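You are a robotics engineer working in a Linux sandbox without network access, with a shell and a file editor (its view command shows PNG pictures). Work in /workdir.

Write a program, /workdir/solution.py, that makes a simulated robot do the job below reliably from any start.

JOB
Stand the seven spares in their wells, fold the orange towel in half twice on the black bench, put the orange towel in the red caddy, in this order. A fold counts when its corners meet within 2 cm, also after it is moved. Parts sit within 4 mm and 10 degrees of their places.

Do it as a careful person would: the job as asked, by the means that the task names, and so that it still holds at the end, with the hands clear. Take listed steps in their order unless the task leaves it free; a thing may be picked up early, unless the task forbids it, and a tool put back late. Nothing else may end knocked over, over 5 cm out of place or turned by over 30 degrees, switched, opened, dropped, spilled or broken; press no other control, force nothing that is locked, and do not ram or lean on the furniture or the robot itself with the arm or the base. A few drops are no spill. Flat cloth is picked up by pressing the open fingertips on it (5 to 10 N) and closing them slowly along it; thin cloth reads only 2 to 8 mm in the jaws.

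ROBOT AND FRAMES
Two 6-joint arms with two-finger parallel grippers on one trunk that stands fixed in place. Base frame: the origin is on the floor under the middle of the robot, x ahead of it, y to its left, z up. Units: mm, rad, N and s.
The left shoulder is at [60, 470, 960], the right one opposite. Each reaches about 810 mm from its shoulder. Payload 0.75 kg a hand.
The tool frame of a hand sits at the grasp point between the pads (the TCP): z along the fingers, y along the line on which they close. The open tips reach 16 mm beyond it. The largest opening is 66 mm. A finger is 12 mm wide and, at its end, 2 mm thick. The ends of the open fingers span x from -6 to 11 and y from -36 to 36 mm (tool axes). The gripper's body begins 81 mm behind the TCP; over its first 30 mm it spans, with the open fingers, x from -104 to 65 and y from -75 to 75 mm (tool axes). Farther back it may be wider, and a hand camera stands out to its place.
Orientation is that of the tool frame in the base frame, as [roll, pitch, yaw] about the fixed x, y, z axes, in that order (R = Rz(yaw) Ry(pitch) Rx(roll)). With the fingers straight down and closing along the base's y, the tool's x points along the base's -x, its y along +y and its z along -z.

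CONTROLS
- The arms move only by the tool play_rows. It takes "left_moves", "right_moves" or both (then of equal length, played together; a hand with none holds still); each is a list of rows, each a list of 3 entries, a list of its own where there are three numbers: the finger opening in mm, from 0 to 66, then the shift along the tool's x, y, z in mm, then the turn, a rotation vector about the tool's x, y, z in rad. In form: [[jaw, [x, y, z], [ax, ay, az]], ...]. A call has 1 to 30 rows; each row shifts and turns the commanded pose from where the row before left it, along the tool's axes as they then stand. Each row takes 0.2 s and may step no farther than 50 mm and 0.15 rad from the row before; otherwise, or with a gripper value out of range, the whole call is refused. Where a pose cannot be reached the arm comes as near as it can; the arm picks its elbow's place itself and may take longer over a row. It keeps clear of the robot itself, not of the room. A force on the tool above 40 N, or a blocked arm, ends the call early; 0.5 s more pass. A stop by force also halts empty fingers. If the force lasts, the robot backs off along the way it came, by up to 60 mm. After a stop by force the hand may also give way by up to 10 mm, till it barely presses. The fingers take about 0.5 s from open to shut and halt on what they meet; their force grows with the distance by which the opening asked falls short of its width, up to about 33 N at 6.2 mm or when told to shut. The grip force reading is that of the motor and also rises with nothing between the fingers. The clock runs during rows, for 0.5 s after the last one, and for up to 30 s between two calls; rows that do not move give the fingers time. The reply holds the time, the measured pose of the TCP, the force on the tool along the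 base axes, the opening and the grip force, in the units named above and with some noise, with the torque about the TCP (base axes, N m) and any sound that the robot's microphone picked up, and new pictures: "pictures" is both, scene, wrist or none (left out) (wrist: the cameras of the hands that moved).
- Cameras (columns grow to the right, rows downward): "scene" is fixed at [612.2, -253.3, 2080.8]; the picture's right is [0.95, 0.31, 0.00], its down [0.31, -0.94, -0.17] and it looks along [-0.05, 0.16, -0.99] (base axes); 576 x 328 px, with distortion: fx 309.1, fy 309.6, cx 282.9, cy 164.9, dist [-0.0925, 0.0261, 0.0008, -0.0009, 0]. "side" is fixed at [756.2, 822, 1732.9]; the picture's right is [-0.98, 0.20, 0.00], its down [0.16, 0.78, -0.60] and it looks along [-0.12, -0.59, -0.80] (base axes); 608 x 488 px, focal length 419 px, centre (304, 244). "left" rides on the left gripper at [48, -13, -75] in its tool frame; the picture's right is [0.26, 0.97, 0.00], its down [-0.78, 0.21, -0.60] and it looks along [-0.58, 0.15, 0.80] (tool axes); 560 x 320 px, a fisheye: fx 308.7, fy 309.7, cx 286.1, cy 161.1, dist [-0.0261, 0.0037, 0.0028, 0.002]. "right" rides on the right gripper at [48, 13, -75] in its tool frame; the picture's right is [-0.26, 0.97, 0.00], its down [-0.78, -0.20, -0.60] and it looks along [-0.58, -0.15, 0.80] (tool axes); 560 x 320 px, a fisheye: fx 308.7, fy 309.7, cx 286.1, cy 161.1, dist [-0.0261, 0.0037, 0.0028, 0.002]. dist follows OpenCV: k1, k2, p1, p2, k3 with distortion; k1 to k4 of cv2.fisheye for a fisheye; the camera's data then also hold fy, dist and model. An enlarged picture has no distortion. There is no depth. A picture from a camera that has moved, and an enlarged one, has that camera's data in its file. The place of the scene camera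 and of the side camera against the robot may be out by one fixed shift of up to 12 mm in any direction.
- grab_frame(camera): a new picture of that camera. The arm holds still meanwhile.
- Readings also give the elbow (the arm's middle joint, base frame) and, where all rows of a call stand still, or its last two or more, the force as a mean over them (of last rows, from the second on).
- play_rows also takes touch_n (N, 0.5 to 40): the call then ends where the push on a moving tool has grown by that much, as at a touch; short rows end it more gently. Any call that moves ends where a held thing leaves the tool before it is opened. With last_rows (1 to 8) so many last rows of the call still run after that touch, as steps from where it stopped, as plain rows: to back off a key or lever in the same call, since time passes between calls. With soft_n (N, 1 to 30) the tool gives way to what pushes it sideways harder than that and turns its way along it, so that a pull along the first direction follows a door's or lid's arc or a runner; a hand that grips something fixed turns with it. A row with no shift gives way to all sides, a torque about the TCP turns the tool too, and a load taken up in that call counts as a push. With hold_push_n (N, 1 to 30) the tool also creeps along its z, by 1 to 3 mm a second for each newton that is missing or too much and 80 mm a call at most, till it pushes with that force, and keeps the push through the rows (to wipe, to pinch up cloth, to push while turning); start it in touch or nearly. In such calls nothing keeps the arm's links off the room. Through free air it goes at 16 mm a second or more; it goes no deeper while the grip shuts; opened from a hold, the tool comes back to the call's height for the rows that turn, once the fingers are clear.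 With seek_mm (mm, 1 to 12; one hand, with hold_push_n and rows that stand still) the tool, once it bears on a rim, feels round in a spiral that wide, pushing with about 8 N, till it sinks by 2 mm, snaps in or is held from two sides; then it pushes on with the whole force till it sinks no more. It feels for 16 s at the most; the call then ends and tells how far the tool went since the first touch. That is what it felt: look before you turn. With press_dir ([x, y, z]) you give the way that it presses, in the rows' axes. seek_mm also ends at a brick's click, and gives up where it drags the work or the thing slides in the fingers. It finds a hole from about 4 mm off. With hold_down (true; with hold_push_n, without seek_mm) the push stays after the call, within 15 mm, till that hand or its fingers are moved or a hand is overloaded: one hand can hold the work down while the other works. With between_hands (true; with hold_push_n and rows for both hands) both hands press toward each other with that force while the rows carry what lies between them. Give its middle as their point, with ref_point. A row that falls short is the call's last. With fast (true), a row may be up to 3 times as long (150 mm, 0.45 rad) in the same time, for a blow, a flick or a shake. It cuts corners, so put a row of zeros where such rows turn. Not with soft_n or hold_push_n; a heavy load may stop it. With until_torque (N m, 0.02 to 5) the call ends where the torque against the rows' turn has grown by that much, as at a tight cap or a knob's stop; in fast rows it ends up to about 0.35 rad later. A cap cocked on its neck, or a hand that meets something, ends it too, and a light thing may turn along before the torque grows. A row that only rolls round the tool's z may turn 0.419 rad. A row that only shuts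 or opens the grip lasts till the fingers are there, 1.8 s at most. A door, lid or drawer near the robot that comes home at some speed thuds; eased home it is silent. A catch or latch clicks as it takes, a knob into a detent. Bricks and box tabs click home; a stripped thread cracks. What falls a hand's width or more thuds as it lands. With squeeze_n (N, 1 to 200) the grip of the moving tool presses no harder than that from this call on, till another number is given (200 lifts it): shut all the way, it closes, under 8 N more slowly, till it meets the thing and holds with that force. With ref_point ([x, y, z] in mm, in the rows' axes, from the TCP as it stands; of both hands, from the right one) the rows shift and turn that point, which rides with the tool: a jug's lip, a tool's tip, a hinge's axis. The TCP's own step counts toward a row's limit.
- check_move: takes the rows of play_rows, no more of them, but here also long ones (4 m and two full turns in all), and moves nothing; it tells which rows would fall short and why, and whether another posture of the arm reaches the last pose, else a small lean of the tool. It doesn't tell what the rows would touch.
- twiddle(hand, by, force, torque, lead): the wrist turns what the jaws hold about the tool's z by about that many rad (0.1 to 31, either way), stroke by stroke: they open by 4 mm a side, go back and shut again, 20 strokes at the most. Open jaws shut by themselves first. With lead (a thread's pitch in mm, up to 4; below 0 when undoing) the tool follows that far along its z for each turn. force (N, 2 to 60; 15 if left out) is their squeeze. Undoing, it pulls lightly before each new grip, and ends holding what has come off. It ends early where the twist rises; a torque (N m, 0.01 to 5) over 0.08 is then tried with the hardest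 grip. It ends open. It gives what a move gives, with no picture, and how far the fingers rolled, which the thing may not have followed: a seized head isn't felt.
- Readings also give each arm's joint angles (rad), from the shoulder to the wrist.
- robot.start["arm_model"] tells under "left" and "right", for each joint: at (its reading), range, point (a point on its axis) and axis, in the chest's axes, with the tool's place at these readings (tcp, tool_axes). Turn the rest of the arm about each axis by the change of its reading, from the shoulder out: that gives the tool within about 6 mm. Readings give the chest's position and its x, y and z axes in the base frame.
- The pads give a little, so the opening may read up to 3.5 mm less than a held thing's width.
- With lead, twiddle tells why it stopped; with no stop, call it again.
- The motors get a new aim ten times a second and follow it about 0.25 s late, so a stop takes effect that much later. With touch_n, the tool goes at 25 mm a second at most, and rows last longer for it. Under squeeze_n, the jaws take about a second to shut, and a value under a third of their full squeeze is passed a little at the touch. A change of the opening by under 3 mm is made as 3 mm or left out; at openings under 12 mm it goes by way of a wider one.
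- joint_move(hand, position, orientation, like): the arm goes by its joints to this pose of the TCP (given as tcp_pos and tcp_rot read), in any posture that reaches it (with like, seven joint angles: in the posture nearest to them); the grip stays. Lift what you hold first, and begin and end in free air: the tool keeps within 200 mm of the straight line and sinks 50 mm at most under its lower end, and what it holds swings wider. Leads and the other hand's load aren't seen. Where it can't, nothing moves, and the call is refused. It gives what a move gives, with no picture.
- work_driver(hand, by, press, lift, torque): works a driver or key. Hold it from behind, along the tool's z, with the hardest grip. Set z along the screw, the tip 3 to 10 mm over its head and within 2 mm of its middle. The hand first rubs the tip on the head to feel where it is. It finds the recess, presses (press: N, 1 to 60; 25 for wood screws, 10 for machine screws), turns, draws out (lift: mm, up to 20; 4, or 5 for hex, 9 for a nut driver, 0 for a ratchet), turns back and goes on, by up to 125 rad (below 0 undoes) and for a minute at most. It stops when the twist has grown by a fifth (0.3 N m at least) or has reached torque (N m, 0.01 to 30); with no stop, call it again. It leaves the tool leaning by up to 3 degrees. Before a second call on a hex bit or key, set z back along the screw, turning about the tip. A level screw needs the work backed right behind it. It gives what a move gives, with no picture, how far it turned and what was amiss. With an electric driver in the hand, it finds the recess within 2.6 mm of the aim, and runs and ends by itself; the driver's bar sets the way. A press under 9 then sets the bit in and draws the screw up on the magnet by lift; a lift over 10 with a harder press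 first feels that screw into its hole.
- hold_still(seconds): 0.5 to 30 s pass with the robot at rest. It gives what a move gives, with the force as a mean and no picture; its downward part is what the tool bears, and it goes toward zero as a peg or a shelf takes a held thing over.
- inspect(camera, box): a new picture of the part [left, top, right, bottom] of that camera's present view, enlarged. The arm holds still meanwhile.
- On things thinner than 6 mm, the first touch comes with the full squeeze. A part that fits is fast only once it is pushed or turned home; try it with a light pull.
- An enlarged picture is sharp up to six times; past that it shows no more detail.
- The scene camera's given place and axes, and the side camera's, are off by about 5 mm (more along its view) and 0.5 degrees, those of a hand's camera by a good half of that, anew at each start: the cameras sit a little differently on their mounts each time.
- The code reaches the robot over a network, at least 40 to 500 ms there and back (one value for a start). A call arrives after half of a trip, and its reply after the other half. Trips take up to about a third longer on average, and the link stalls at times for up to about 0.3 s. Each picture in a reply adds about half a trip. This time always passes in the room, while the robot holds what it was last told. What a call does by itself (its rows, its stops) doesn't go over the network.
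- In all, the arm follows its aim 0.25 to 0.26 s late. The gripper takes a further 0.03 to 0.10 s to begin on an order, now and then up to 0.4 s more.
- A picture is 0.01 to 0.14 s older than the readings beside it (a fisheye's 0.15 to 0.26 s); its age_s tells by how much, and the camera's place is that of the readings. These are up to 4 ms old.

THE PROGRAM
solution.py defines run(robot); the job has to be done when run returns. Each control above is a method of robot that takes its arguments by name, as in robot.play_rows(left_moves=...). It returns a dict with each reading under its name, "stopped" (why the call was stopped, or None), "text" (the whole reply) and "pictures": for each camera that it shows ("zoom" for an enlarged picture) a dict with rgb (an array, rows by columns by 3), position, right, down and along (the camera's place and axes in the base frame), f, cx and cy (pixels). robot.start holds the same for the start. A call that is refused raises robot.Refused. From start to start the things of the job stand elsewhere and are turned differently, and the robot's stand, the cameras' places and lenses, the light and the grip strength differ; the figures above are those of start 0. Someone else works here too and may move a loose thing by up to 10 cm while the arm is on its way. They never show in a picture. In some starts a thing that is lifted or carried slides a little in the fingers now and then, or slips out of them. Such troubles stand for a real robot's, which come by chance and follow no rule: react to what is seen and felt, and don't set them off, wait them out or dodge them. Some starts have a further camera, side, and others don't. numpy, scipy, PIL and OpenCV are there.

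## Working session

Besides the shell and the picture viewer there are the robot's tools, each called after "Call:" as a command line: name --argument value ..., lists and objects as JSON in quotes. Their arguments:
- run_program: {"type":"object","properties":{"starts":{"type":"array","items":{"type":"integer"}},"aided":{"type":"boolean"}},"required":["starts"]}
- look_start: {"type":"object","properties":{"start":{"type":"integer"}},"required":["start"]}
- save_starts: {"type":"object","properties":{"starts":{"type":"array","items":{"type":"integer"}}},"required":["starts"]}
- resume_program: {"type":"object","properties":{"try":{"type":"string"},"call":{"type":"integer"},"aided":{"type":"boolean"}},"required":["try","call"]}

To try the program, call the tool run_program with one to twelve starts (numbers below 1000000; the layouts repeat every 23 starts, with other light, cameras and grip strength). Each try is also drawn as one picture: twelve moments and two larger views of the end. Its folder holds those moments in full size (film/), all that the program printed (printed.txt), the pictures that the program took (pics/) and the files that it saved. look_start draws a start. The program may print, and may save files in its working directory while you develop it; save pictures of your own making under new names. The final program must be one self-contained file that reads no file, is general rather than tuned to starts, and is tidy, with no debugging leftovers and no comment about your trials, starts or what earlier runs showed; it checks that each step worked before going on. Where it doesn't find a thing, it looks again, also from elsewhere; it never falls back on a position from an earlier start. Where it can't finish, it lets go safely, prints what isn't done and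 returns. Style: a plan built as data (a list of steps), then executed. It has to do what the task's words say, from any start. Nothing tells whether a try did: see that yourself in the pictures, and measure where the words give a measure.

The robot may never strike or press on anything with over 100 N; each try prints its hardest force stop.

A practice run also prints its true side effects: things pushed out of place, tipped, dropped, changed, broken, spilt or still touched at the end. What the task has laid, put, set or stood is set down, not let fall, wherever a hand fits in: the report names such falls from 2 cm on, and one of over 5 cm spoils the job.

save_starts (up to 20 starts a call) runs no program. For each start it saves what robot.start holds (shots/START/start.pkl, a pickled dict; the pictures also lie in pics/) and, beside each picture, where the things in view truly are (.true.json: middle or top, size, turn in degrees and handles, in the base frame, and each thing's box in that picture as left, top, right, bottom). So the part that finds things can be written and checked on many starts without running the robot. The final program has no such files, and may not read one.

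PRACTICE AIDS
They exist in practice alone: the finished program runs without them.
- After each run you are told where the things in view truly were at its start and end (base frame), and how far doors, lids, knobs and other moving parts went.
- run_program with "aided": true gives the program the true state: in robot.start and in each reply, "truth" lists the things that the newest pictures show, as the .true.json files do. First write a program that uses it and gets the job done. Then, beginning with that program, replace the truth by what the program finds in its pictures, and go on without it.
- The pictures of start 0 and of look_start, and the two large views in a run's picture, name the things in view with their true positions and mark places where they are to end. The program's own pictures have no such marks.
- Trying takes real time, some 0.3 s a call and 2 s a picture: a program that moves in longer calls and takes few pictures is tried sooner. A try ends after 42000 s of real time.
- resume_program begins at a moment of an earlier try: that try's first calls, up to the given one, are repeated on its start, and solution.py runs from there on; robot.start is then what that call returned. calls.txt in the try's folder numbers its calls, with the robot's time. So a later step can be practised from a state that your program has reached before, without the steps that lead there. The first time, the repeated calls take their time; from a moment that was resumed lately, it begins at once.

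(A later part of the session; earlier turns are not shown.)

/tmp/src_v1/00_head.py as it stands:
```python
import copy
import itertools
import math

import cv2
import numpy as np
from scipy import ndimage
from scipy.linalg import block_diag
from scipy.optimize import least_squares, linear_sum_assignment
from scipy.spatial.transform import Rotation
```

```bash
cd /workdir && dmesg 2>/dev/null | grep -i -E "oom|killed" | tail -8; cat src/00_head.py src/10_geometry.py src/20_edges.py src/30_caddy.py
```

```text
import collections
import contextlib
import copy
import functools
import itertools
import math
import re

import cv2
import numpy as np
from scipy import ndimage
from scipy.linalg import block_diag
from scipy.optimize import least_squares, linear_sum_assignment
from scipy.spatial.transform import Rotation

# ---------------------------------------------------------------- geometry

UP = np.array([0.0, 0.0, 1.0])


def turn(vector):
    """Rotation matrix of a rotation vector."""
    return cv2.Rodrigues(np.asarray(vector, float))[0]


def turn_of(matrix):
    """Rotation vector of a rotation matrix."""
    return Rotation.from_matrix(matrix).as_rotvec()


def about_z(angle):
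    c, s = math.cos(angle), math.sin(angle)
    return np.array([[c, -s, 0.0], [s, c, 0.0], [0.0, 0.0, 1.0]])


def unit(v):
    v = np.asarray(v, float)
    return v / (np.linalg.norm(v, axis=-1, keepdims=True) + 1e-12)


def length(v):
    return float(np.linalg.norm(v))


def wrap(angle, period=2 * math.pi):
    return (angle + period / 2) % period - period / 2


def heading(v):
    return math.atan2(v[1], v[0])


def level(angle):
    """Horizontal unit vector with this heading."""
    return np.array([math.cos(angle), math.sin(angle), 0.0])


def at_height(point, z):
    return np.array([point[0], point[1], z], float)


class Pose:
    """A rigid transform: position p in mm and rotation matrix R."""

    def __init__(self, p=(0, 0, 0), R=None):
        self.p = np.array(p, float)
        self.R = np.eye(3) if R is None else np.array(R, float)

    def __mul__(self, other):
        return Pose(self.R @ other.p + self.p, self.R @ other.R)

    def __call__(self, points):
        return np.asarray(points, float) @ self.R.T + self.p

    def inverse(self):
        return Pose(-self.R.T @ self.p, self.R.T)

    def shifted(self, by):
        return Pose(self.p + by, self.R)

    def nudged(self, six):
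        """Shifted by six[:3] and turned about its own origin by six[3:], in the outer axes."""
        return Pose(self.p + six[:3], turn(six[3:]) @ self.R)

    def minus(self, other):
        """The nudge that takes the other pose to this one."""
        return np.concatenate([self.p - other.p, turn_of(self.R @ other.R.T)])

    def toward(self, other, part):
        return self.nudged(other.minus(self) * part)


class View:
    """A picture with its lens and the pose of its camera."""

    def __init__(self, picture):
        self.rgb = np.ascontiguousarray(picture["rgb"])
        axes = np.column_stack([picture["right"], picture["down"], picture["along"]])
        self.pose = Pose(picture["position"], Rotation.from_matrix(axes).as_matrix())
        self.focal = np.array([picture["f"], picture.get("fy", picture["f"])], float)
        self.centre = np.array([picture["cx"], picture["cy"]], float) - 0.5
        self.model = picture.get("model")
        self.dist = np.array(picture.get("dist", np.zeros(5)), float)
        self.size = np.array(self.rgb.shape[1::-1])

    def lens(self, local):
        """Pixels of points given in the camera's axes."""
        x, y, z = np.moveaxis(np.asarray(local, float), -1, 0)
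        k = self.dist
        if self.model == "fisheye":
            r = np.hypot(x, y) + 1e-9
            angle = np.arctan2(r, z)
            a2 = np.minimum(angle, 1.6) ** 2
            scale = angle * (1 + a2 * (k[0] + a2 * (k[1] + a2 * (k[2] + a2 * k[3])))) / r
            u, v = x * scale, y * scale
        else:
            z = np.maximum(z, 1e-3)
            u, v = x / z, y / z
            if self.model:
                r2 = np.minimum(u * u + v * v, 4.0)
                scale = 1 + r2 * (k[0] + r2 * (k[1] + r2 * k[4]))
                u, v = (u * scale + 2 * k[2] * u * v + k[3] * (r2 + 2 * u * u),
                        v * scale + k[2] * (r2 + 2 * v * v) + 2 * k[3] * u * v)
        return np.stack([u, v], -1) * self.focal + self.centre

    def pixels(self, points):
        return self.lens((np.asarray(points, float) - self.pose.p) @ self.pose.R)

    def rays(self, pixels):
        flat = ((np.asarray(pixels, float) - self.centre) / self.focal).reshape(-1, 1, 2)
        if self.model == "fisheye":
            flat = cv2.fisheye.undistortPoints(flat, np.eye(3), self.dist[:4])
        elif self.model:
            flat = cv2.undistortPoints(flat, np.eye(3), self.dist)
        local = np.column_stack([flat.reshape(-1, 2), np.ones(len(flat))])
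        return unit(local @ self.pose.R.T).reshape(np.shape(pixels)[:-1] + (3,))

    def on_plane(self, pixels, z):
        """Where the rays through these pixels meet the level plane at height z."""
        rays = self.rays(pixels)
        return self.pose.p + rays * ((z - self.pose.p[2]) / rays[..., 2:])

    def holds(self, pixels, margin=0):
        return np.all((pixels >= margin) & (pixels <= self.size - 1 - margin), axis=-1)


def per_view(function):
    """Keeps with a picture what the function makes of it."""
    @functools.wraps(function)
    def remembered(view, *arguments):
        known, key = vars(view).setdefault("known", {}), (function.__name__, *arguments)
        if key not in known:
            known[key] = function(view, *arguments)
        return known[key]
    return remembered


def stitched(views):
    """One picture out of several enlarged ones from a camera that stands still."""
    whole = copy.copy(views[0])
    whole.focal = np.mean([view.focal for view in views], axis=0)
    corners = np.array([(corner - view.centre) / view.focal for view in views for corner in (0, view.size - 1)])
    whole.centre = -corners.min(axis=0) * whole.focal
    whole.size = np.ceil(np.ptp(corners, axis=0) * whole.focal).astype(int)
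    total = np.zeros((*whole.size[::-1], 4), np.float32)
    for view in views:
        scale = whole.focal / view.focal
        weight = np.outer(*[np.minimum(np.arange(n), np.arange(n)[::-1]) for n in view.size[::-1]]) ** 2.0
        layer = np.dstack([view.rgb * weight[..., None], weight]).astype(np.float32)
        total += cv2.warpAffine(layer, np.column_stack([np.diag(scale), whole.centre - scale * view.centre]),
                                tuple(whole.size.tolist()))
    covered = total[..., 3:] > 0
    whole.rgb = np.where(covered, total[..., :3] / np.maximum(total[..., 3:], 1e-9), 0).round().astype(np.uint8)
    whole.hidden = cv2.dilate((~covered).astype(np.uint8), np.ones((13, 13)))
    return whole


def sample(image, pixels):
    """Bilinear samples of an image at a 2-D array of pixels."""
    pixels = np.asarray(pixels, np.float32)
    return cv2.remap(image, pixels[..., 0], pixels[..., 1], cv2.INTER_LINEAR, borderMode=cv2.BORDER_REPLICATE)


# ---------------------------------------------------------------- fitting outlines to pictures

GAMMA = 1.8


@per_view
def tones(view):
    """The picture as lightness and two colour contrasts, in nearly linear light."""
    r, g, b = np.moveaxis((((np.arange(256, dtype=np.float32) + 12) / 255) ** GAMMA)[view.rgb], -1, 0)
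    return cv2.GaussianBlur(np.dstack([(r + g + b) / 3, 0.8 * (r - g), 0.4 * (r + g) - 0.8 * b]), (0, 0), 0.7)


def step_power(step, light):
    """How clearly a step in the tones stands out from the grain, from 0 to 1."""
    grey = 255 * light ** (1 / GAMMA)
    power = np.maximum(step * grey / (GAMMA * light) - 0.8, 0) * 100 / (grey + 30)
    return power / (power + 4.0)


def redness(rgb):
    """How much of each pixel is the caddy's red, from 0 to 1."""
    r, g, b = np.moveaxis(cv2.GaussianBlur(rgb, (0, 0), 0.8).astype(np.float32), -1, 0)
    return np.clip(((r - np.maximum(g, b) - 0.8 * np.maximum(g - b, 0)) / (r + 25) - 0.08) / 0.15, 0, 1)


def in_sight(view, pixels, margin=3):
    """Which pixels lie in the picture and aren't hidden by the fingers."""
    ok = view.holds(pixels, margin)
    hidden = getattr(view, "hidden", None)
    if hidden is not None:
        at = np.clip(np.round(pixels), 0, view.size - 1).astype(int)
        ok &= hidden[at[..., 1], at[..., 0]] == 0
    return ok


def line_edge(a, b, step):
    a, b = np.asarray(a, float), np.asarray(b, float)
    n = max(1, int(round(length(b - a) / step)))
    return a + np.outer((np.arange(n) + 0.5) / n, b - a), np.tile(unit(b - a), (n, 1))


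def ring_edge(centre, radius, step):
    a = np.linspace(0, 2 * math.pi, max(8, int(2 * math.pi * radius / step)), endpoint=False)
    return (centre + radius * np.column_stack([np.cos(a), np.sin(a), 0 * a]),
            np.column_stack([-np.sin(a), np.cos(a), 0 * a]))


def joined(edges):
    return tuple(np.concatenate(column) for column in zip(*edges))


class EdgeProbe:
    """The steps in a picture found across a model's projected edges."""

    CHOICES = 4

    def __init__(self, view, points, tangents, reach):
        pixels = view.pixels(points)
        along = unit(view.pixels(points + 0.2 * tangents) - pixels)
        self.seen = in_sight(view, pixels)
        self.origin, self.normal = pixels, np.column_stack([-along[:, 1], along[:, 0]])
        offsets = np.arange(-reach - 1.5, reach + 1.6, 0.5)
        grid = pixels[:, None] + self.normal[:, None] * offsets[:, None]
        strips = [sample(tones(view), grid + along[:, None] * s) for s in (-1.5, 0.0, 1.5)]
        profile = sum(strips) / 3
        across = np.linalg.norm(profile[:, 2:] - profile[:, :-2], axis=-1)
        aslant = np.linalg.norm(strips[2] - strips[0], axis=-1)[:, 1:-1] / 3
        before, here, after = across[:, :-2], across[:, 1:-1], across[:, 2:]
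        peak = (here >= before) & (here > after) & in_sight(view, grid[:, 2:-2])
        power = peak * step_power(here - 1.2 * aslant[:, 1:-1], profile[:, 2:-2, 0])
        best = np.argsort(-power, axis=1)[:, :self.CHOICES]
        fine = offsets[2:-2] + 0.25 * (after - before) / np.maximum(2 * here - before - after, 1e-6)
        self.offset = np.clip(np.take_along_axis(fine, best, 1), -reach - 1, reach + 1)
        self.power = np.take_along_axis(power, best, 1) * self.seen[:, None]

    def gaps(self, pixels):
        return np.sum((pixels - self.origin) * self.normal, axis=1)

    def pull(self, pixels, blur):
        """For each point, the offset that the steps near it ask for, and how firmly."""
        weight = self.power * np.exp(-0.5 * ((self.offset - self.gaps(pixels)[:, None]) / blur) ** 2)
        best = np.argmax(weight, axis=1)[:, None]
        return np.take_along_axis(self.offset, best, 1)[:, 0], np.take_along_axis(weight, best, 1)[:, 0]


class Fit:
    """The pose that lays a model's edges on the steps in a picture.

    edges(eye) gives the model's points and tangents as seen from a place in the model's axes.
    freedom holds, column by column, one standard deviation of each nudge that the anchor may take.
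    """

    PROBE = np.array([0.01, 0.01, 0.01, 1e-4, 1e-4, 1e-4])

    def __init__(self, view, edges, anchor, freedom, reaches=(8, 4, 2.5), guess=None):
        x = np.linalg.lstsq(freedom, (guess or anchor).minus(anchor), rcond=None)[0]
        for reach in reaches:
            pose = anchor.nudged(freedom @ x)
            points, tangents = edges(pose.inverse()(view.pose.p))
            probe = EdgeProbe(view, pose(points), tangents @ pose.R.T, reach)
            for blur in (reach * 0.6, reach * 0.4, reach * 0.3):
                pose = anchor.nudged(freedom @ x)
                pixels = view.pixels(pose(points))
                goal, weight = probe.pull(pixels, blur)
                gap = probe.gaps(pixels)
                slope = np.column_stack([probe.gaps(view.pixels(pose.nudged(step)(points))) - gap
                                         for step in np.diag(self.PROBE)]) / self.PROBE
                firm = slope.T * weight / (2 * blur) ** 2
                self.firmness, self.push = firm @ slope, firm @ (goal - gap)
                normal = np.eye(len(x)) + freedom.T @ self.firmness @ freedom
                step = np.linalg.solve(normal, freedom.T @ self.push - x)
                x = x + step
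        self.view, self.pose = view, anchor.nudged(freedom @ x)
        self.push = self.push - self.firmness @ freedom @ step
        self.share = float(probe.seen.mean())
        self.score = float(weight.sum() / max(probe.seen.sum(), 20))
        self.spread = freedom @ np.linalg.inv(normal) @ freedom.T
        self.strain = length(x)


def loose(x=0.0, y=0.0, z=0.0, tilt=0.0, spin=0.0):
    """Freedom for a Fit: standard deviations in mm and rad along the base axes."""
    sigma = np.array([x, y, z, tilt, tilt, spin])
    return np.diag(sigma)[:, sigma > 0]


def best_nudge(view, image, points, weights, anchor, freedom, rounds=6, count=400):
    """Random search for the pose at which the weighted samples of an image at a model's points sum highest."""
    random = np.random.default_rng(0)
    arms, size = points @ anchor.R.T, freedom.shape[1]
    mean, root = np.zeros(size), 1.3 * np.eye(size)
    for _ in range(rounds):
        x = mean + random.standard_normal((count, size)) @ root.T
        x[0] = mean
        six = x @ freedom.T
        moved = anchor.p + six[:, None, :3] + arms @ Rotation.from_rotvec(six[:, 3:]).as_matrix().transpose(0, 2, 1)
        pixels = view.pixels(moved)
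        score = (sample(image, pixels) * in_sight(view, pixels)) @ weights - 0.002 * np.sum(x * x, axis=1)
        elite = x[np.argsort(-score)[:count // 12]]
        mean, root = elite.mean(axis=0), np.linalg.cholesky(1.3 * np.cov(elite.T) + 1e-6 * np.eye(size))
    return anchor.nudged(freedom @ mean)


# ---------------------------------------------------------------- the caddy
# Its axes: origin on the bench under its middle, x along the row of wells toward the widest, y toward that row.

CADDY_HALF = np.array([170.0, 150.0])
CADDY_FLOOR, RACK_TOP, CADDY_RIM, RIM_RADIUS = 4.0, 25.0, 30.0, 1.25
RACK_EDGE, WELL_ROW, WELL_DEPTH = 75.0, 110.5, RACK_TOP - CADDY_FLOOR
WELLS = {  # place along the row, then the half width or the half sides
    "lamp carton": (-141.0, (12.0, 12.0)),
    "sealant stick": (-97.0, (14.0,)),
    "anode rod": (-54.0, (12.0,)),
    "drain valve": (-9.0, (15.0,)),
    "thermostat carton": (38.0, (14.0, 23.0)),
    "descaler bottle": (85.0, (18.0,)),
    "grease pot": (138.0, (22.0,)),
}
CORNER_SIGNS = np.array([[1, 1], [-1, 1], [-1, -1], [1, -1]], float)


def well_mouth(name):
    return np.array([WELLS[name][0], WELL_ROW, RACK_TOP])


def well_edges(name, step=3.5):
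    mouth, half = well_mouth(name), WELLS[name][1]
    if len(half) == 1:
        return ring_edge(mouth, half[0], step)
    corners = mouth + np.column_stack([CORNER_SIGNS * half, np.zeros(4)])
    return joined([line_edge(corners[i - 1], corners[i], step) for i in range(4)])


def caddy_edges(eye):
    """The wells' mouths, the rack's edge and the outline of the rim."""
    edges = [well_edges(name) for name in WELLS]
    edges.append(line_edge([-158, RACK_EDGE, RACK_TOP], [158, RACK_EDGE, RACK_TOP], 8))
    corners = np.column_stack([CORNER_SIGNS * (CADDY_HALF - RIM_RADIUS), np.full(4, CADDY_RIM - RIM_RADIUS)])
    for i in range(4):
        a, b = corners[i - 1], corners[i]
        points, tangents = line_edge(a + 14 * unit(b - a), b - 14 * unit(b - a), 8)
        outward = np.cross(tangents[0], UP)
        aside = unit(np.cross(tangents, eye - points)) * RIM_RADIUS
        if (eye - a) @ outward < 0:
            edges.append((points + aside, tangents))
        by_rack = points[:, 1] > RACK_EDGE + 6
        edges.append(((points - aside)[by_rack], tangents[by_rack]))
    return joined(edges)


def caddy_patches(eye):
    """Points on both sides of the borders of the caddy's red, with weights: positive on the red."""
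    patches = []

    def add(a, b, weight):
        points = line_edge(a, b, 16)[0]
        patches.append((points, np.full(len(points), weight)))

    for gap in (4, 14):
        for i in range(4):
            a, b = CORNER_SIGNS[i - 1], CORNER_SIGNS[i]
            outward = (a + b) / 2
            near = (eye[:2] - a * CADDY_HALF) @ outward > 0
            add(*[at_height(c * CADDY_HALF + gap * outward, 0 if near else CADDY_RIM) for c in (a, b)], -1.0)
            if outward[1] <= 0:
                ends = [np.minimum(c * (CADDY_HALF - gap), [np.inf, RACK_EDGE - 30]) for c in (a, b)]
                add(*[at_height(end, CADDY_RIM) for end in ends], 1.0)
        for y, z, weight in ((RACK_EDGE + gap, RACK_TOP, -1.0),
                             (RACK_EDGE - gap, CADDY_FLOOR if eye[1] < RACK_EDGE else RACK_TOP, 1.0)):
            add([-160, y, z], [160, y, z], weight)
    points, weights = joined(patches)
    return points, weights / len(weights)


def fit_caddy(view, anchor, freedom):
    """The best fit of the caddy within this freedom; the row of wells repeats, so shifts along it are tried."""
    best = Fit(view, caddy_edges, anchor, freedom, (8, 4, 2.5, 2))
    if best.score < 0.6 or length(freedom[:3]) > 12:
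        patches = caddy_patches(anchor.inverse()(view.pose.p))
        rough = best_nudge(view, redness(view.rgb) * 2 - 1, *patches, anchor, freedom)
        for shift in (0, -7, 7, -14, 14):
            fit = Fit(view, caddy_edges, anchor, freedom, (12, 8, 5, 3, 2), rough * Pose([shift, 0, 0]))
            best = max(best, fit, key=lambda f: f.score)
        best = max(best, Fit(view, caddy_edges, anchor, freedom, (12, 8, 5, 3, 2), best.pose), key=lambda f: f.score)
    return best


def spot_caddy(view):
    """Rough poses of the caddy in an overview, best first; its apparent size gives its height."""
    red = redness(view.rgb)
    count, labels, stats, _ = cv2.connectedComponentsWithStats(
        cv2.morphologyEx((red > 0.5).astype(np.uint8), cv2.MORPH_OPEN, np.ones((5, 5))))
    tray = (2 * CADDY_HALF[0], CADDY_HALF[1] + RACK_EDGE)
    found = []
    for label in 1 + np.argsort(-stats[1:, cv2.CC_STAT_AREA])[:4]:
        spots = view.on_plane(np.argwhere(labels == label)[:, ::-1], view.pose.p[2] - 1000)
        middle, sides, angle = cv2.minAreaRect(spots[:, :2].astype(np.float32))
        if min(sides) < 60:
            continue
        along = math.radians(angle + 90 * (sides[0] < sides[1]))
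        centre = view.pose.p + (at_height(middle, view.pose.p[2] - 1000) - view.pose.p) * tray[0] / max(sides)
        for flip in (0, math.pi):
            guess = Pose(centre, about_z(along + flip)) * Pose([0, CADDY_HALF[1] - tray[1] / 2, -CADDY_RIM])
            found.append(fit_caddy(view, guess, loose(25, 25, 60, spin=0.05)))
    return [fit.pose for fit in sorted(found, key=lambda f: -f.score)]
```

```bash
cd /workdir && cat src/35_spares.py src/37_spotting.py src/38_cloth.py
```

```text
# ---------------------------------------------------------------- the spares
# A spare's axes: origin in the middle of its foot, z toward its top.

COLOURS = ("blue", "green", "red", "yellow", "pale", "grey")


class Shape:
    """A spare's looks: edges to fit, and surface spots with their colours."""

    clearness = 1.0  # how much of its edges a picture shows
    buried = -1.0  # the height up to which a well hides it

    def in_well(self):
        shape = copy.copy(self)
        shape.buried = WELL_DEPTH + 1
        return shape

    def middle(self, pose):
        return pose(UP * self.height / 2)

    def top(self, pose):
        return float(pose(self.spots[0])[:, 2].max())

    def rests(self, stances):
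        """Its poses on a level surface in these stances, turned every way that looks different."""
        poses = []
        for stance in stances:
            period = self.period(stance)
            count = max(1, int(round(period / math.radians(10 if stance == "lying" else 15))))
            poses += [Pose(R=about_z(period * i / count)) * pose for pose in self.stances[stance] for i in range(count)]
        return poses

    def facing(self, points, eye):
        """Which surface points the shape itself doesn't hide from the eye."""
        ray = points[:, None] + unit(eye - points)[:, None] * np.array([1, 2, 4, 7, 10, 14, 19, 25, 33, 44.0])[:, None]
        return ~self.inside(ray).any(axis=1) & (points[:, 2] > self.buried)

    def edges(self, eye):
        points, tangents = joined([self.creases] + self.flanks(eye))
        shown = self.facing(points, eye)
        return points[shown], tangents[shown]

    def patches(self, eye):
        """The spots in sight, their normals, their colours and their shares of the outline's area."""
        points, areas, colours = self.spots
        share = np.maximum(np.sum(areas * unit(eye - points), axis=1), 0) * self.facing(points, eye)
        shown = share > 0
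        return points[shown], unit(areas[shown]), colours[shown], share[shown] / share.sum()

    def lying(self, roll, lift):
        return Pose([-self.height / 2, 0, lift], turn([0, math.pi / 2, 0]) @ about_z(roll))


class Turned(Shape):
    """A round spare. Each band is (low z, high z, low radius, high radius, colour of its side, colour of its top)."""

    round = True

    def __init__(self, grip_height, *bands, clearness=1.0):
        self.bands, self.grip_height, self.clearness = bands, grip_height, clearness
        self.height, self.radius = bands[-1][1], max(band[2] for band in bands)
        self.half = np.full(2, self.radius)
        rings = {(z, r) for low, high, r0, r1, _, _ in bands for z, r in ((low, r0), (high, r1))}
        self.creases = joined([ring_edge([0, 0, z], r, 3.0) for z, r in sorted(rings)])
        spots = []
        for (low, high, r0, r1, side, top), above in zip(bands, [band[2] for band in bands[1:]] + [0]):
            spots += self.band_spots((r0, low), (r1, high), side)
            if top:
                spots += self.band_spots((r1, high), (above, high), top)
        self.spots = joined(spots + self.band_spots((0, 0), (bands[0][2], 0), bands[0][4]))
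        self.stances = {"standing": [Pose()], "lying": [self.lying(0, self.radius)],
                        "upside down": [Pose([0, 0, self.height], turn([0, math.pi, 0]))]}

    def period(self, stance):
        return 2 * math.pi if stance == "lying" else 0.0

    @staticmethod
    def band_spots(start, end, colour):
        spots = []
        profile, _ = line_edge(start, end, 6)
        dr, dz = np.subtract(end, start) / len(profile)
        for r, z in profile:
            points, tangents = ring_edge([0, 0, z], r, 7)
            areas = (np.cross(tangents, UP) * dz - UP * dr) * 2 * math.pi * r / len(points)
            spots.append((points, areas, np.full(len(points), COLOURS.index(colour))))
        return spots

    def inside(self, points):
        radius = np.interp(points[..., 2], [z for band in self.bands for z in band[:2]],
                           [r for band in self.bands for r in band[2:4]], 0, 0)
        return np.hypot(points[..., 0], points[..., 1]) < radius - 0.15

    def flanks(self, eye):
        lines, away = [], max(length(eye[:2]), 1e-6)
        for low, high, r0, r1, _, _ in self.bands:
            cosine = (r0 + (r1 - r0) * (eye[2] - low) / (high - low)) / away
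            if abs(cosine) < 0.9:
                for side in (-1, 1):
                    out = level(heading(eye) + side * math.acos(cosine))
                    lines.append(line_edge(out * r0 + UP * low, out * r1 + UP * high, 3.0 * length(eye) / away))
        return lines


class Carton(Shape):
    """A box-shaped spare of one colour."""

    round = False

    def __init__(self, grip_height, sides, height, colour):
        self.half, self.height, self.grip_height = np.array(sides) / 2, height, grip_height
        self.radius = length(self.half)
        foot = np.column_stack([CORNER_SIGNS * self.half, np.zeros(4)])
        top = foot + UP * height
        self.creases = joined([line_edge(a, b, 3.0) for i in range(4)
                               for a, b in ((foot[i - 1], foot[i]), (top[i - 1], top[i]), (foot[i], top[i]))])
        faces = [(foot[i - 1], foot[i] - foot[i - 1], UP * height) for i in range(4)]
        faces += [(top[2], top[3] - top[2], top[1] - top[2]), (foot[2], foot[1] - foot[2], foot[3] - foot[2])]
        grid = np.array(list(itertools.product((0.12, 0.37, 0.63, 0.88), repeat=2)))
        self.spots = joined([(corner + grid @ [a, b], np.tile(np.cross(a, b) / 16, (16, 1)),
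                              np.full(16, COLOURS.index(colour))) for corner, a, b in faces])
        self.stances = {"standing": [Pose()], "upside down": [],
                        "lying": [self.lying(0, self.half[0]), self.lying(math.pi / 2, self.half[1])][:len(set(sides))]}

    def period(self, stance):
        return math.pi / 2 if stance == "standing" and self.half[0] == self.half[1] else math.pi

    def inside(self, points):
        return np.all(np.abs(points - UP * self.height / 2) < np.append(self.half, self.height / 2) - 0.05, axis=-1)

    def flanks(self, eye):
        return []


SPARES = {
    "grease pot": Turned(43, (1, 37, 20, 20, "grey", None), (37, 46.8, 21, 21, "blue", "blue")),
    "descaler bottle": Turned(48, (1, 23, 17, 17, "grey", None), (23, 49, 17, 17, "green", None),
                              (49, 55.5, 17, 17, "grey", None), (55.5, 70, 17, 9, "pale", None),
                              (70, 82.8, 10.3, 10.3, "green", "green")),
    "thermostat carton": Carton(48, (26, 44), 70, "yellow"),
    "drain valve": Turned(42, (1, 26, 14, 14, "yellow", None), (26, 38, 14.8, 14.8, "yellow", "yellow"),
                          (38, 47.5, 3, 3, "yellow", None), (47.5, 53.5, 15, 15, "red", None),
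                          (53.5, 56, 15, 13.1, "red", "red"), clearness=0.75),
    "anode rod": Turned(54, (1, 83.2, 11, 11, "grey", "pale"), (83.2, 95.5, 3, 3, "grey", "pale"), clearness=0.85),
    "sealant stick": Turned(46, (1, 52, 13, 13, "red", None), (52, 71, 12.5, 12.5, "grey", "grey")),
    "lamp carton": Carton(42, (22, 22), 55, "blue"),
}


# ---------------------------------------------------------------- spotting the spares in pictures

HUES = {"blue": (218, 35), "green": (150, 45), "red": (0, 26), "yellow": (48, 24)}  # middle and reach, degrees
TOWEL_LIGHT = np.array([1.0, 0.55, 0.25], np.float32)  # the tint of what the towel throws onto upright faces
DIRECTIONS = 8
OVERHEAD_RANGE = 1400.0
LIKELY = 0.2  # likeness from which a spare counts as recognised


def ramp(x, low, high):
    return np.clip((x - low) / (high - low), 0, 1)


@per_view
def balanced(view):
    """The picture scaled, channel by channel, so that the bench's grey is 1."""
    rgb = cv2.GaussianBlur(view.rgb, (0, 0), 0.8).astype(np.float32)
    some = rgb[::5, ::5].reshape(-1, 3)
    some = np.vstack([some[(some.min(axis=1) > 35) & (some.max(axis=1) < 235)], [100, 100, 100]])
    casts, cast = np.log(some / some.mean(axis=1, keepdims=True)), np.zeros(3)
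    for within in (0.25, 0.12):
        distance = np.linalg.norm(casts - cast, axis=1)
        greys = distance <= max(within, distance.min())
        cast = np.median(casts[greys & (some[:, 2] >= np.percentile(some[greys, 2], 75))], axis=0)
    return rgb / (np.exp(cast) * np.median(some[greys])).astype(np.float32)


@per_view
def rarity(view):
    """For each pixel of an overview, how far its colour is too rare to be that of the towel or the caddy."""
    bins = tuple(np.moveaxis(cv2.GaussianBlur(view.rgb, (0, 0), 1.5) // 8, -1, 0))
    counts = np.bincount(np.ravel_multi_index(bins, (32,) * 3).ravel(), minlength=32 ** 3).reshape((32,) * 3)
    area = 27 * ndimage.uniform_filter(counts.astype(float), 3) * (OVERHEAD_RANGE / view.focal[0]) ** 2
    return 1 - 0.7 * ramp(area, 2500, 5000).astype(np.float32)[bins]


def colour_agreement(rgb, colours, rare):
    """How well balanced pixels agree with these of the COLOURS; glare and deep shade half agree with all."""
    hue, saturation, value = np.moveaxis(cv2.cvtColor(rgb, cv2.COLOR_RGB2HSV), -1, 0)
    saturation = saturation * value / (value + 0.12)
    grey, bright = ramp(saturation, 0.45, 0.2), ramp(value, 1.1, 1.6)
    middle, reach = np.array([HUES.get(colour, (0, 1)) for colour in COLOURS])[colours].T
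    agrees = ramp(np.abs(wrap(hue - middle, 360)), reach, reach / 2) * ramp(saturation, 0.06, 0.2)
    washed_out = ramp(saturation, 0.25, 0.12) * (0.6 * bright + 0.25 * ramp(value, 0.5, 0.3))
    agrees = np.select([colours == COLOURS.index("grey"), colours == COLOURS.index("pale")],
                       [grey, grey * (0.5 + 0.5 * bright)], np.maximum(agrees, washed_out))
    return agrees * rare


@per_view
def edge_maps(view, slack):
    """For each direction, how strong an edge runs that way within slack pixels of each pixel."""
    picture = tones(view)
    dx, dy = (cv2.Sobel(picture, -1, *order) / 4 for order in ((1, 0), (0, 1)))
    xx, yy, xy = (np.sum(a * b, axis=2) for a, b in ((dx, dx), (dy, dy), (dx, dy)))
    power = step_power(np.sqrt(np.hypot(xx - yy, 2 * xy)), picture[..., 0])
    double = np.arctan2(-2 * xy, yy - xx)
    disc = cv2.getStructuringElement(cv2.MORPH_ELLIPSE, (2 * slack + 1, 2 * slack + 1))
    return np.array([cv2.dilate(power * ramp(np.cos(double - 2 * math.pi * i / DIRECTIONS), 0.55, 0.9), disc)
                     for i in range(DIRECTIONS)])


def colour_match(view, shape, pose, shifts=np.zeros((1, 3))):
    """How well the picture shows each of a spare's colours in its place, for each shift of its pose."""
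    points, normals, colours, shares = shape.patches(pose.inverse()(view.pose.p))
    pixels, upright = view.pixels(pose(points) + shifts[:, None]), normals @ pose.R[2] < 0.6
    rgb, seen, rare = sample(balanced(view), pixels), in_sight(view, pixels), 1.0
    if view.source[0] == "scene":
        rare = np.where(rgb[..., 0] > np.maximum(1.55 * rgb[..., 2], 0.9), sample(rarity(view), pixels), 1)
    agrees = colour_agreement(rgb, colours, rare)
    for tint in (0.5, 1.0):
        agrees = np.maximum(agrees, 0.7 * upright * colour_agreement(rgb / TOWEL_LIGHT ** tint, colours, rare))
    kinds = 2 * colours + upright
    parts = (kinds[:, None] == np.unique(kinds)) * shares[:, None]
    areas = seen @ parts + 1e-9
    weights = np.sqrt(areas)
    return np.exp(np.sum(weights * np.log(0.05 + (agrees * seen) @ parts / areas), axis=1) / weights.sum(axis=1))


def edge_match(view, maps, shape, pose, shifts):
    """How well the picture shows a spare's edges, for each shift of its pose."""
    points, tangents = (column[::2] for column in shape.edges(pose.inverse()(view.pose.p)))
    along = view.pixels(pose(points + tangents)) - view.pixels(pose(points))
    layers = np.round(np.arctan2(along[:, 1], along[:, 0]) * DIRECTIONS / math.pi).astype(int) % DIRECTIONS
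    pixels = view.pixels(pose(points) + shifts[:, None])
    at, seen = np.clip(np.round(pixels), 0, view.size - 1).astype(int), in_sight(view, pixels)
    return np.sum(maps[layers, at[..., 1], at[..., 0]] * seen, axis=1) / np.maximum(seen.sum(axis=1), 0.7 * len(points))


def hide_behind(view, shape, pose):
    """Marks what a spare hides of a picture."""
    outline = cv2.convexHull(np.round(view.pixels(pose(shape.creases[0]))).astype(np.int32))
    cv2.polylines(cv2.fillConvexPoly(view.hidden, outline, 1), [outline], True, 1, 5)


def fit_spare(view, shape, anchor, freedom, colour_weight=0.5):
    """The best fit of a spare near where it is expected, with its likeness by edges and colours."""
    scale = view.focal[0] / length(shape.middle(anchor) - view.pose.p)
    finest = max(2.5, 1.6 * scale)
    reaches = [reach for reach in (24, 14, 8, 5) if 1.6 * finest < reach < 2 * scale * length(freedom[:2])]
    fit = Fit(view, shape.edges, anchor, freedom, reaches + [1.6 * finest, finest])
    colour = float(colour_match(view, shape, fit.pose)[0]) ** colour_weight
    fit.likeness = fit.score * colour * min(fit.share / 0.6, 1) / shape.clearness
    return fit


def spot_spare(view, shape, places, stances, count=4):
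    """The best fits of a spare that rests in one of these stances on any of these places, best first."""
    found, pixels = [], view.pixels(places + 25 * UP)
    places, pixels = places[view.holds(pixels)], pixels[view.holds(pixels)]
    if len(places) == 0:
        return []
    far = float(np.median(np.linalg.norm(places - view.pose.p, axis=1)))
    slack = int(np.clip(round(1.6 * view.focal[0] / far), 1, 5))
    maps = edge_maps(view, slack)
    busy = cv2.blur(np.sort(maps[:, ::3, ::3], axis=0)[-1] ** 2, (9 * slack, 9 * slack))
    places = places[busy[(pixels[:, 1] / 3).astype(int), (pixels[:, 0] / 3).astype(int)] > 0.06]
    cells = np.floor(places[:, :2] / min(far / 6, 100)) @ [1, 1000]
    for cell in np.unique(cells):
        middle = places[cells == cell].mean(axis=0)
        shifts = places[cells == cell] - middle
        for rest in shape.rests(stances):
            pose = rest.shifted(middle)
            scores = edge_match(view, maps, shape, pose, shifts)
            best = np.argsort(-scores)[:12]
            if scores[best[0]] > 0.3:
                scores = scores[best] * colour_match(view, shape, pose, shifts[best])
                found.append((scores.max(), pose.shifted(shifts[best[np.argmax(scores)]])))
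    fits = []
    for _, pose in sorted(found, key=lambda f: -f[0]):
        if sum(length(shape.middle(pose) - shape.middle(fit.pose)) < 20 for fit in fits) < 2:
            freedom = carried(pose.p - shape.middle(pose)) @ loose(2.5, 2.5, 1.5, 0.02, 0.1)
            fits.append(fit_spare(view, shape, pose, freedom, 1.0))
            if len(fits) == 2 * count:
                break
    return sorted(fits, key=lambda fit: -fit.likeness)


# ---------------------------------------------------------------- the bench and the towel in pictures

BENCH_SIZE = np.array([680.0, 1180.0])
CLOTH = 4.0  # what a layer adds to the height


class Plan:
    """A level grid of points, to see a picture as if from straight above."""

    def __init__(self, frame, half, step):
        self.frame, self.step, self.low = frame, step, -np.array(half, float)
        x, y = np.meshgrid(*[np.arange(-h, h + step / 2, step) for h in half])
        self.points = frame(np.dstack([x, y, 0 * x]))

    def of(self, view, image):
        pixels = view.pixels(self.points)
        return (sample(image, pixels).T * in_sight(view, pixels, 1).T).T

    def place(self, cells):
        cells = np.reshape(cells, (-1, 2))
        return self.frame(np.column_stack([cells * self.step + self.low, np.zeros(len(cells))]))

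    def at(self, image, points):
        return sample(image, (self.frame.inverse()(points)[None, :, :2] - self.low) / self.step)[0]

    def disc(self, radius):
        size = 2 * int(radius / self.step) + 1
        return cv2.getStructuringElement(cv2.MORPH_ELLIPSE, (size, size))


class Outline:
    """Four corners, counterclockwise from the near right one; the long sides are the near and the far one."""

    def __init__(self, corners):
        self.corners = np.array(corners, float)
        self.middle = self.corners.mean(axis=0)
        a, b, c, d = self.corners
        self.along = unit(c + d - a - b)
        self.across = np.cross(self.along, UP)
        self.length = float((c + d - a - b) @ self.along / 2)
        self.widths = np.array([b - a, c - d]) @ self.across

    @classmethod
    def rectangle(cls, frame, size):
        return cls(frame(np.column_stack([-CORNER_SIGNS * size / 2, np.zeros(4)])))

    @classmethod
    def around(cls, points, away):
        """The least rectangle round the points, with its near side opposite to the direction away."""
        middle, sides, angle = cv2.minAreaRect(points[:, :2].astype(np.float32))
        across = level(math.radians(angle + 90 * (sides[0] > sides[1])))
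        frame = Pose(at_height(middle, points[0, 2]), about_z(heading(across * np.sign(across @ away))))
        return cls.rectangle(frame, sorted(sides))

    def sides(self):
        return zip(self.corners, np.roll(self.corners, -1, axis=0))

    def depth(self, points):
        """How far inside the points lie; negative outside."""
        inward = np.cross(UP, unit(np.roll(self.corners, -1, axis=0) - self.corners))
        return np.min(np.asarray(points) @ inward.T - np.sum(self.corners * inward, axis=1), axis=-1)


def largest_blob(mask):
    _, labels, stats, _ = cv2.connectedComponentsWithStats(mask.astype(np.uint8), connectivity=4)
    return labels == 1 + (np.argmax(stats[1:, cv2.CC_STAT_AREA]) if len(stats) > 1 else 0)


@per_view
def orangeness(view):
    """How much of each pixel is the towel's orange, from 0 to 1."""
    r, g, b = np.moveaxis(balanced(view) + 0.12, -1, 0)
    hue = (g - b) / np.maximum(r - b, 1e-3)
    glaring = view.rgb[..., 0] > 0.92 * max(np.percentile(view.rgb[::3, ::3, 0], 99.5), 210)
    return ramp((g - b) / g, 0.06, 0.2) * ramp(hue, 0.22, 0.34) * np.maximum(ramp(hue, 0.9, 0.75), glaring)


def spot_bench(view, caddy):
    """The bench's top: the rectangle of its size, with the caddy on it, whose sides lie best on edges."""
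    light = np.log(view.rgb.mean(axis=2, dtype=np.float32) + 20)
    best = (-np.inf, None)
    for angle in np.radians(np.arange(-25, 25.1, 0.5)):
        plan = Plan(caddy * Pose(R=about_z(angle)), BENCH_SIZE - CADDY_HALF, 5.0)
        picture, total, middle = plan.of(view, light), 0, []
        for flat, size, low in zip((picture, picture.T), BENCH_SIZE, plan.low):
            steps = np.clip((flat[:, 2:] - flat[:, :-2]) * (flat[:, 2:] * flat[:, :-2] > 0), -0.2, 0.2).sum(axis=0)
            span = int(size / plan.step)
            score = steps[:-span] - 0.5 * ndimage.minimum_filter1d(steps, 7)[span:]
            total += score.max()
            middle.append(low + (np.argmax(score) + 1) * plan.step + size / 2)
        best = max(best, (total, plan.frame * Pose([*middle, 0])), key=lambda b: b[0])
    return Outline.rectangle(best[1], BENCH_SIZE)


def cloth_side(view, start, end, thickness, reach):
    """The towel's border near the line from start to end, with the cloth to its left: its two ends, or None."""
    along, middle = unit(end - start), (start + end) / 2
    outward = np.cross(along, UP)
    height = thickness if (view.pose.p - middle) @ outward < 0 else min(thickness / 3, 5)
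    plan = Plan(Pose(middle + UP * height, about_z(heading(outward))), (reach + 4, length(end - start) / 2), 0.5)
    orange = cv2.blur(plan.of(view, 2 * orangeness(view) - 1), (1, 5))[::4]
    sums = np.cumsum(orange, axis=1)
    step = (2 * sums[:, 8:-8] - sums[:, :-16] - sums[:, 16:]) / 16
    clear = step.max(axis=1) > 0.62
    stations, offsets = np.linspace(0, 1, len(step))[clear], np.argmax(step, axis=1)[clear] * 0.5 - reach
    if clear.mean() < 0.25:
        return None
    line = np.array([0, np.median(offsets)])
    for width in (8, 4, 2, 2):
        line = np.polyfit(stations, offsets, 1, w=1 / (1 + ((offsets - np.polyval(line, stations)) / width) ** 2))
    return start + outward * line[1], end + outward * line.sum()


def crossing(first, second):
    (a, b), (c, d) = first, second
    return a + (b - a) * np.cross(c - a, d - c)[2] / np.cross(b - a, d - c)[2]


def spot_towel(view, bench):
    """The outline of the towel, open or folded, in an overview; None if there is none."""
    plan = Plan(Pose(bench.middle + 5 * UP, about_z(heading(bench.across))), BENCH_SIZE / 2 + 20, 2.0)
    orange = plan.of(view, orangeness(view) * (balanced(view)[..., 0] > 1.15)) > 0.5
    solid = cv2.morphologyEx(cv2.medianBlur(orange.astype(np.uint8), 5), cv2.MORPH_CLOSE, plan.disc(16))
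    body = largest_blob(cv2.morphologyEx(solid, cv2.MORPH_OPEN, plan.disc(40)))
    if not body.any() or not solid[body].all():
        return None
    rough = Outline.around(plan.place(np.argwhere(body)[:, ::-1]) - 5 * UP, bench.across + 0.3 * bench.along)
    outline = rough
    for reach in (45, 12):
        sides = [(a + 10 * unit(b - a), b - 10 * unit(b - a)) for a, b in outline.sides()]
        sides = [cloth_side(view, *side, 4e5 / (rough.length * rough.widths[0]), reach) or side for side in sides]
        outline = Outline([crossing(sides[i - 1], sides[i]) for i in range(4)])
    inside = outline.depth(plan.points)
    cloth = largest_blob(solid)
    outline.misfit = float(np.sum(cloth & (inside < -6)) + np.sum(~cloth & (inside > 6))) * plan.step ** 2
    return outline


def border_and_stripe(view, corner, inward, aside, thickness):
    """How far inward from a corner of the outline the cloth begins, and how far the top layer's first stripe lies."""
    depths = np.arange(-30, 120, 0.5)
    grid = corner + depths[:, None] * inward + np.arange(14, 38, 2)[:, None, None] * aside
    orange = np.median(sample(orangeness(view), view.pixels(grid + UP * 0.6 * thickness)), axis=0)
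    pale = np.median(sample(view.rgb[..., 2], view.pixels(grid + UP * 1.2 * thickness)), axis=0)
    border = depths[np.argmin(np.cumsum(orange - 0.5)[depths < 30])]
    band = -ndimage.gaussian_filter1d(pale, 18, order=2) * (np.abs(depths - border - 65) < 35)
    return float(border), float(depths[np.argmax(band)])


def roughness(view, towel, points):
    """How much the shading tells of wrinkles round these points of the open towel."""
    plan = Plan(Pose(towel.middle + 4 * UP, about_z(heading(towel.across))), (150, 225), 2.0)
    plain = cv2.erode((plan.of(view, orangeness(view)) > 0.9).astype(np.float32), plan.disc(6))
    light = plan.of(view, np.log(view.rgb[..., :2].mean(axis=2, dtype=np.float32) + 10))
    fine, broad = (cv2.GaussianBlur(light * plain, (0, 0), blur) / (cv2.GaussianBlur(plain, (0, 0), blur) + 1e-6)
                   for blur in (2, 7))
    shade = cv2.GaussianBlur(np.abs(fine - broad) * plain, (0, 0), 3)
    return plan.at(cv2.GaussianBlur(cv2.dilate(shade, plan.disc(24)), (0, 0), 4), points) / np.percentile(shade, 99.5)
```

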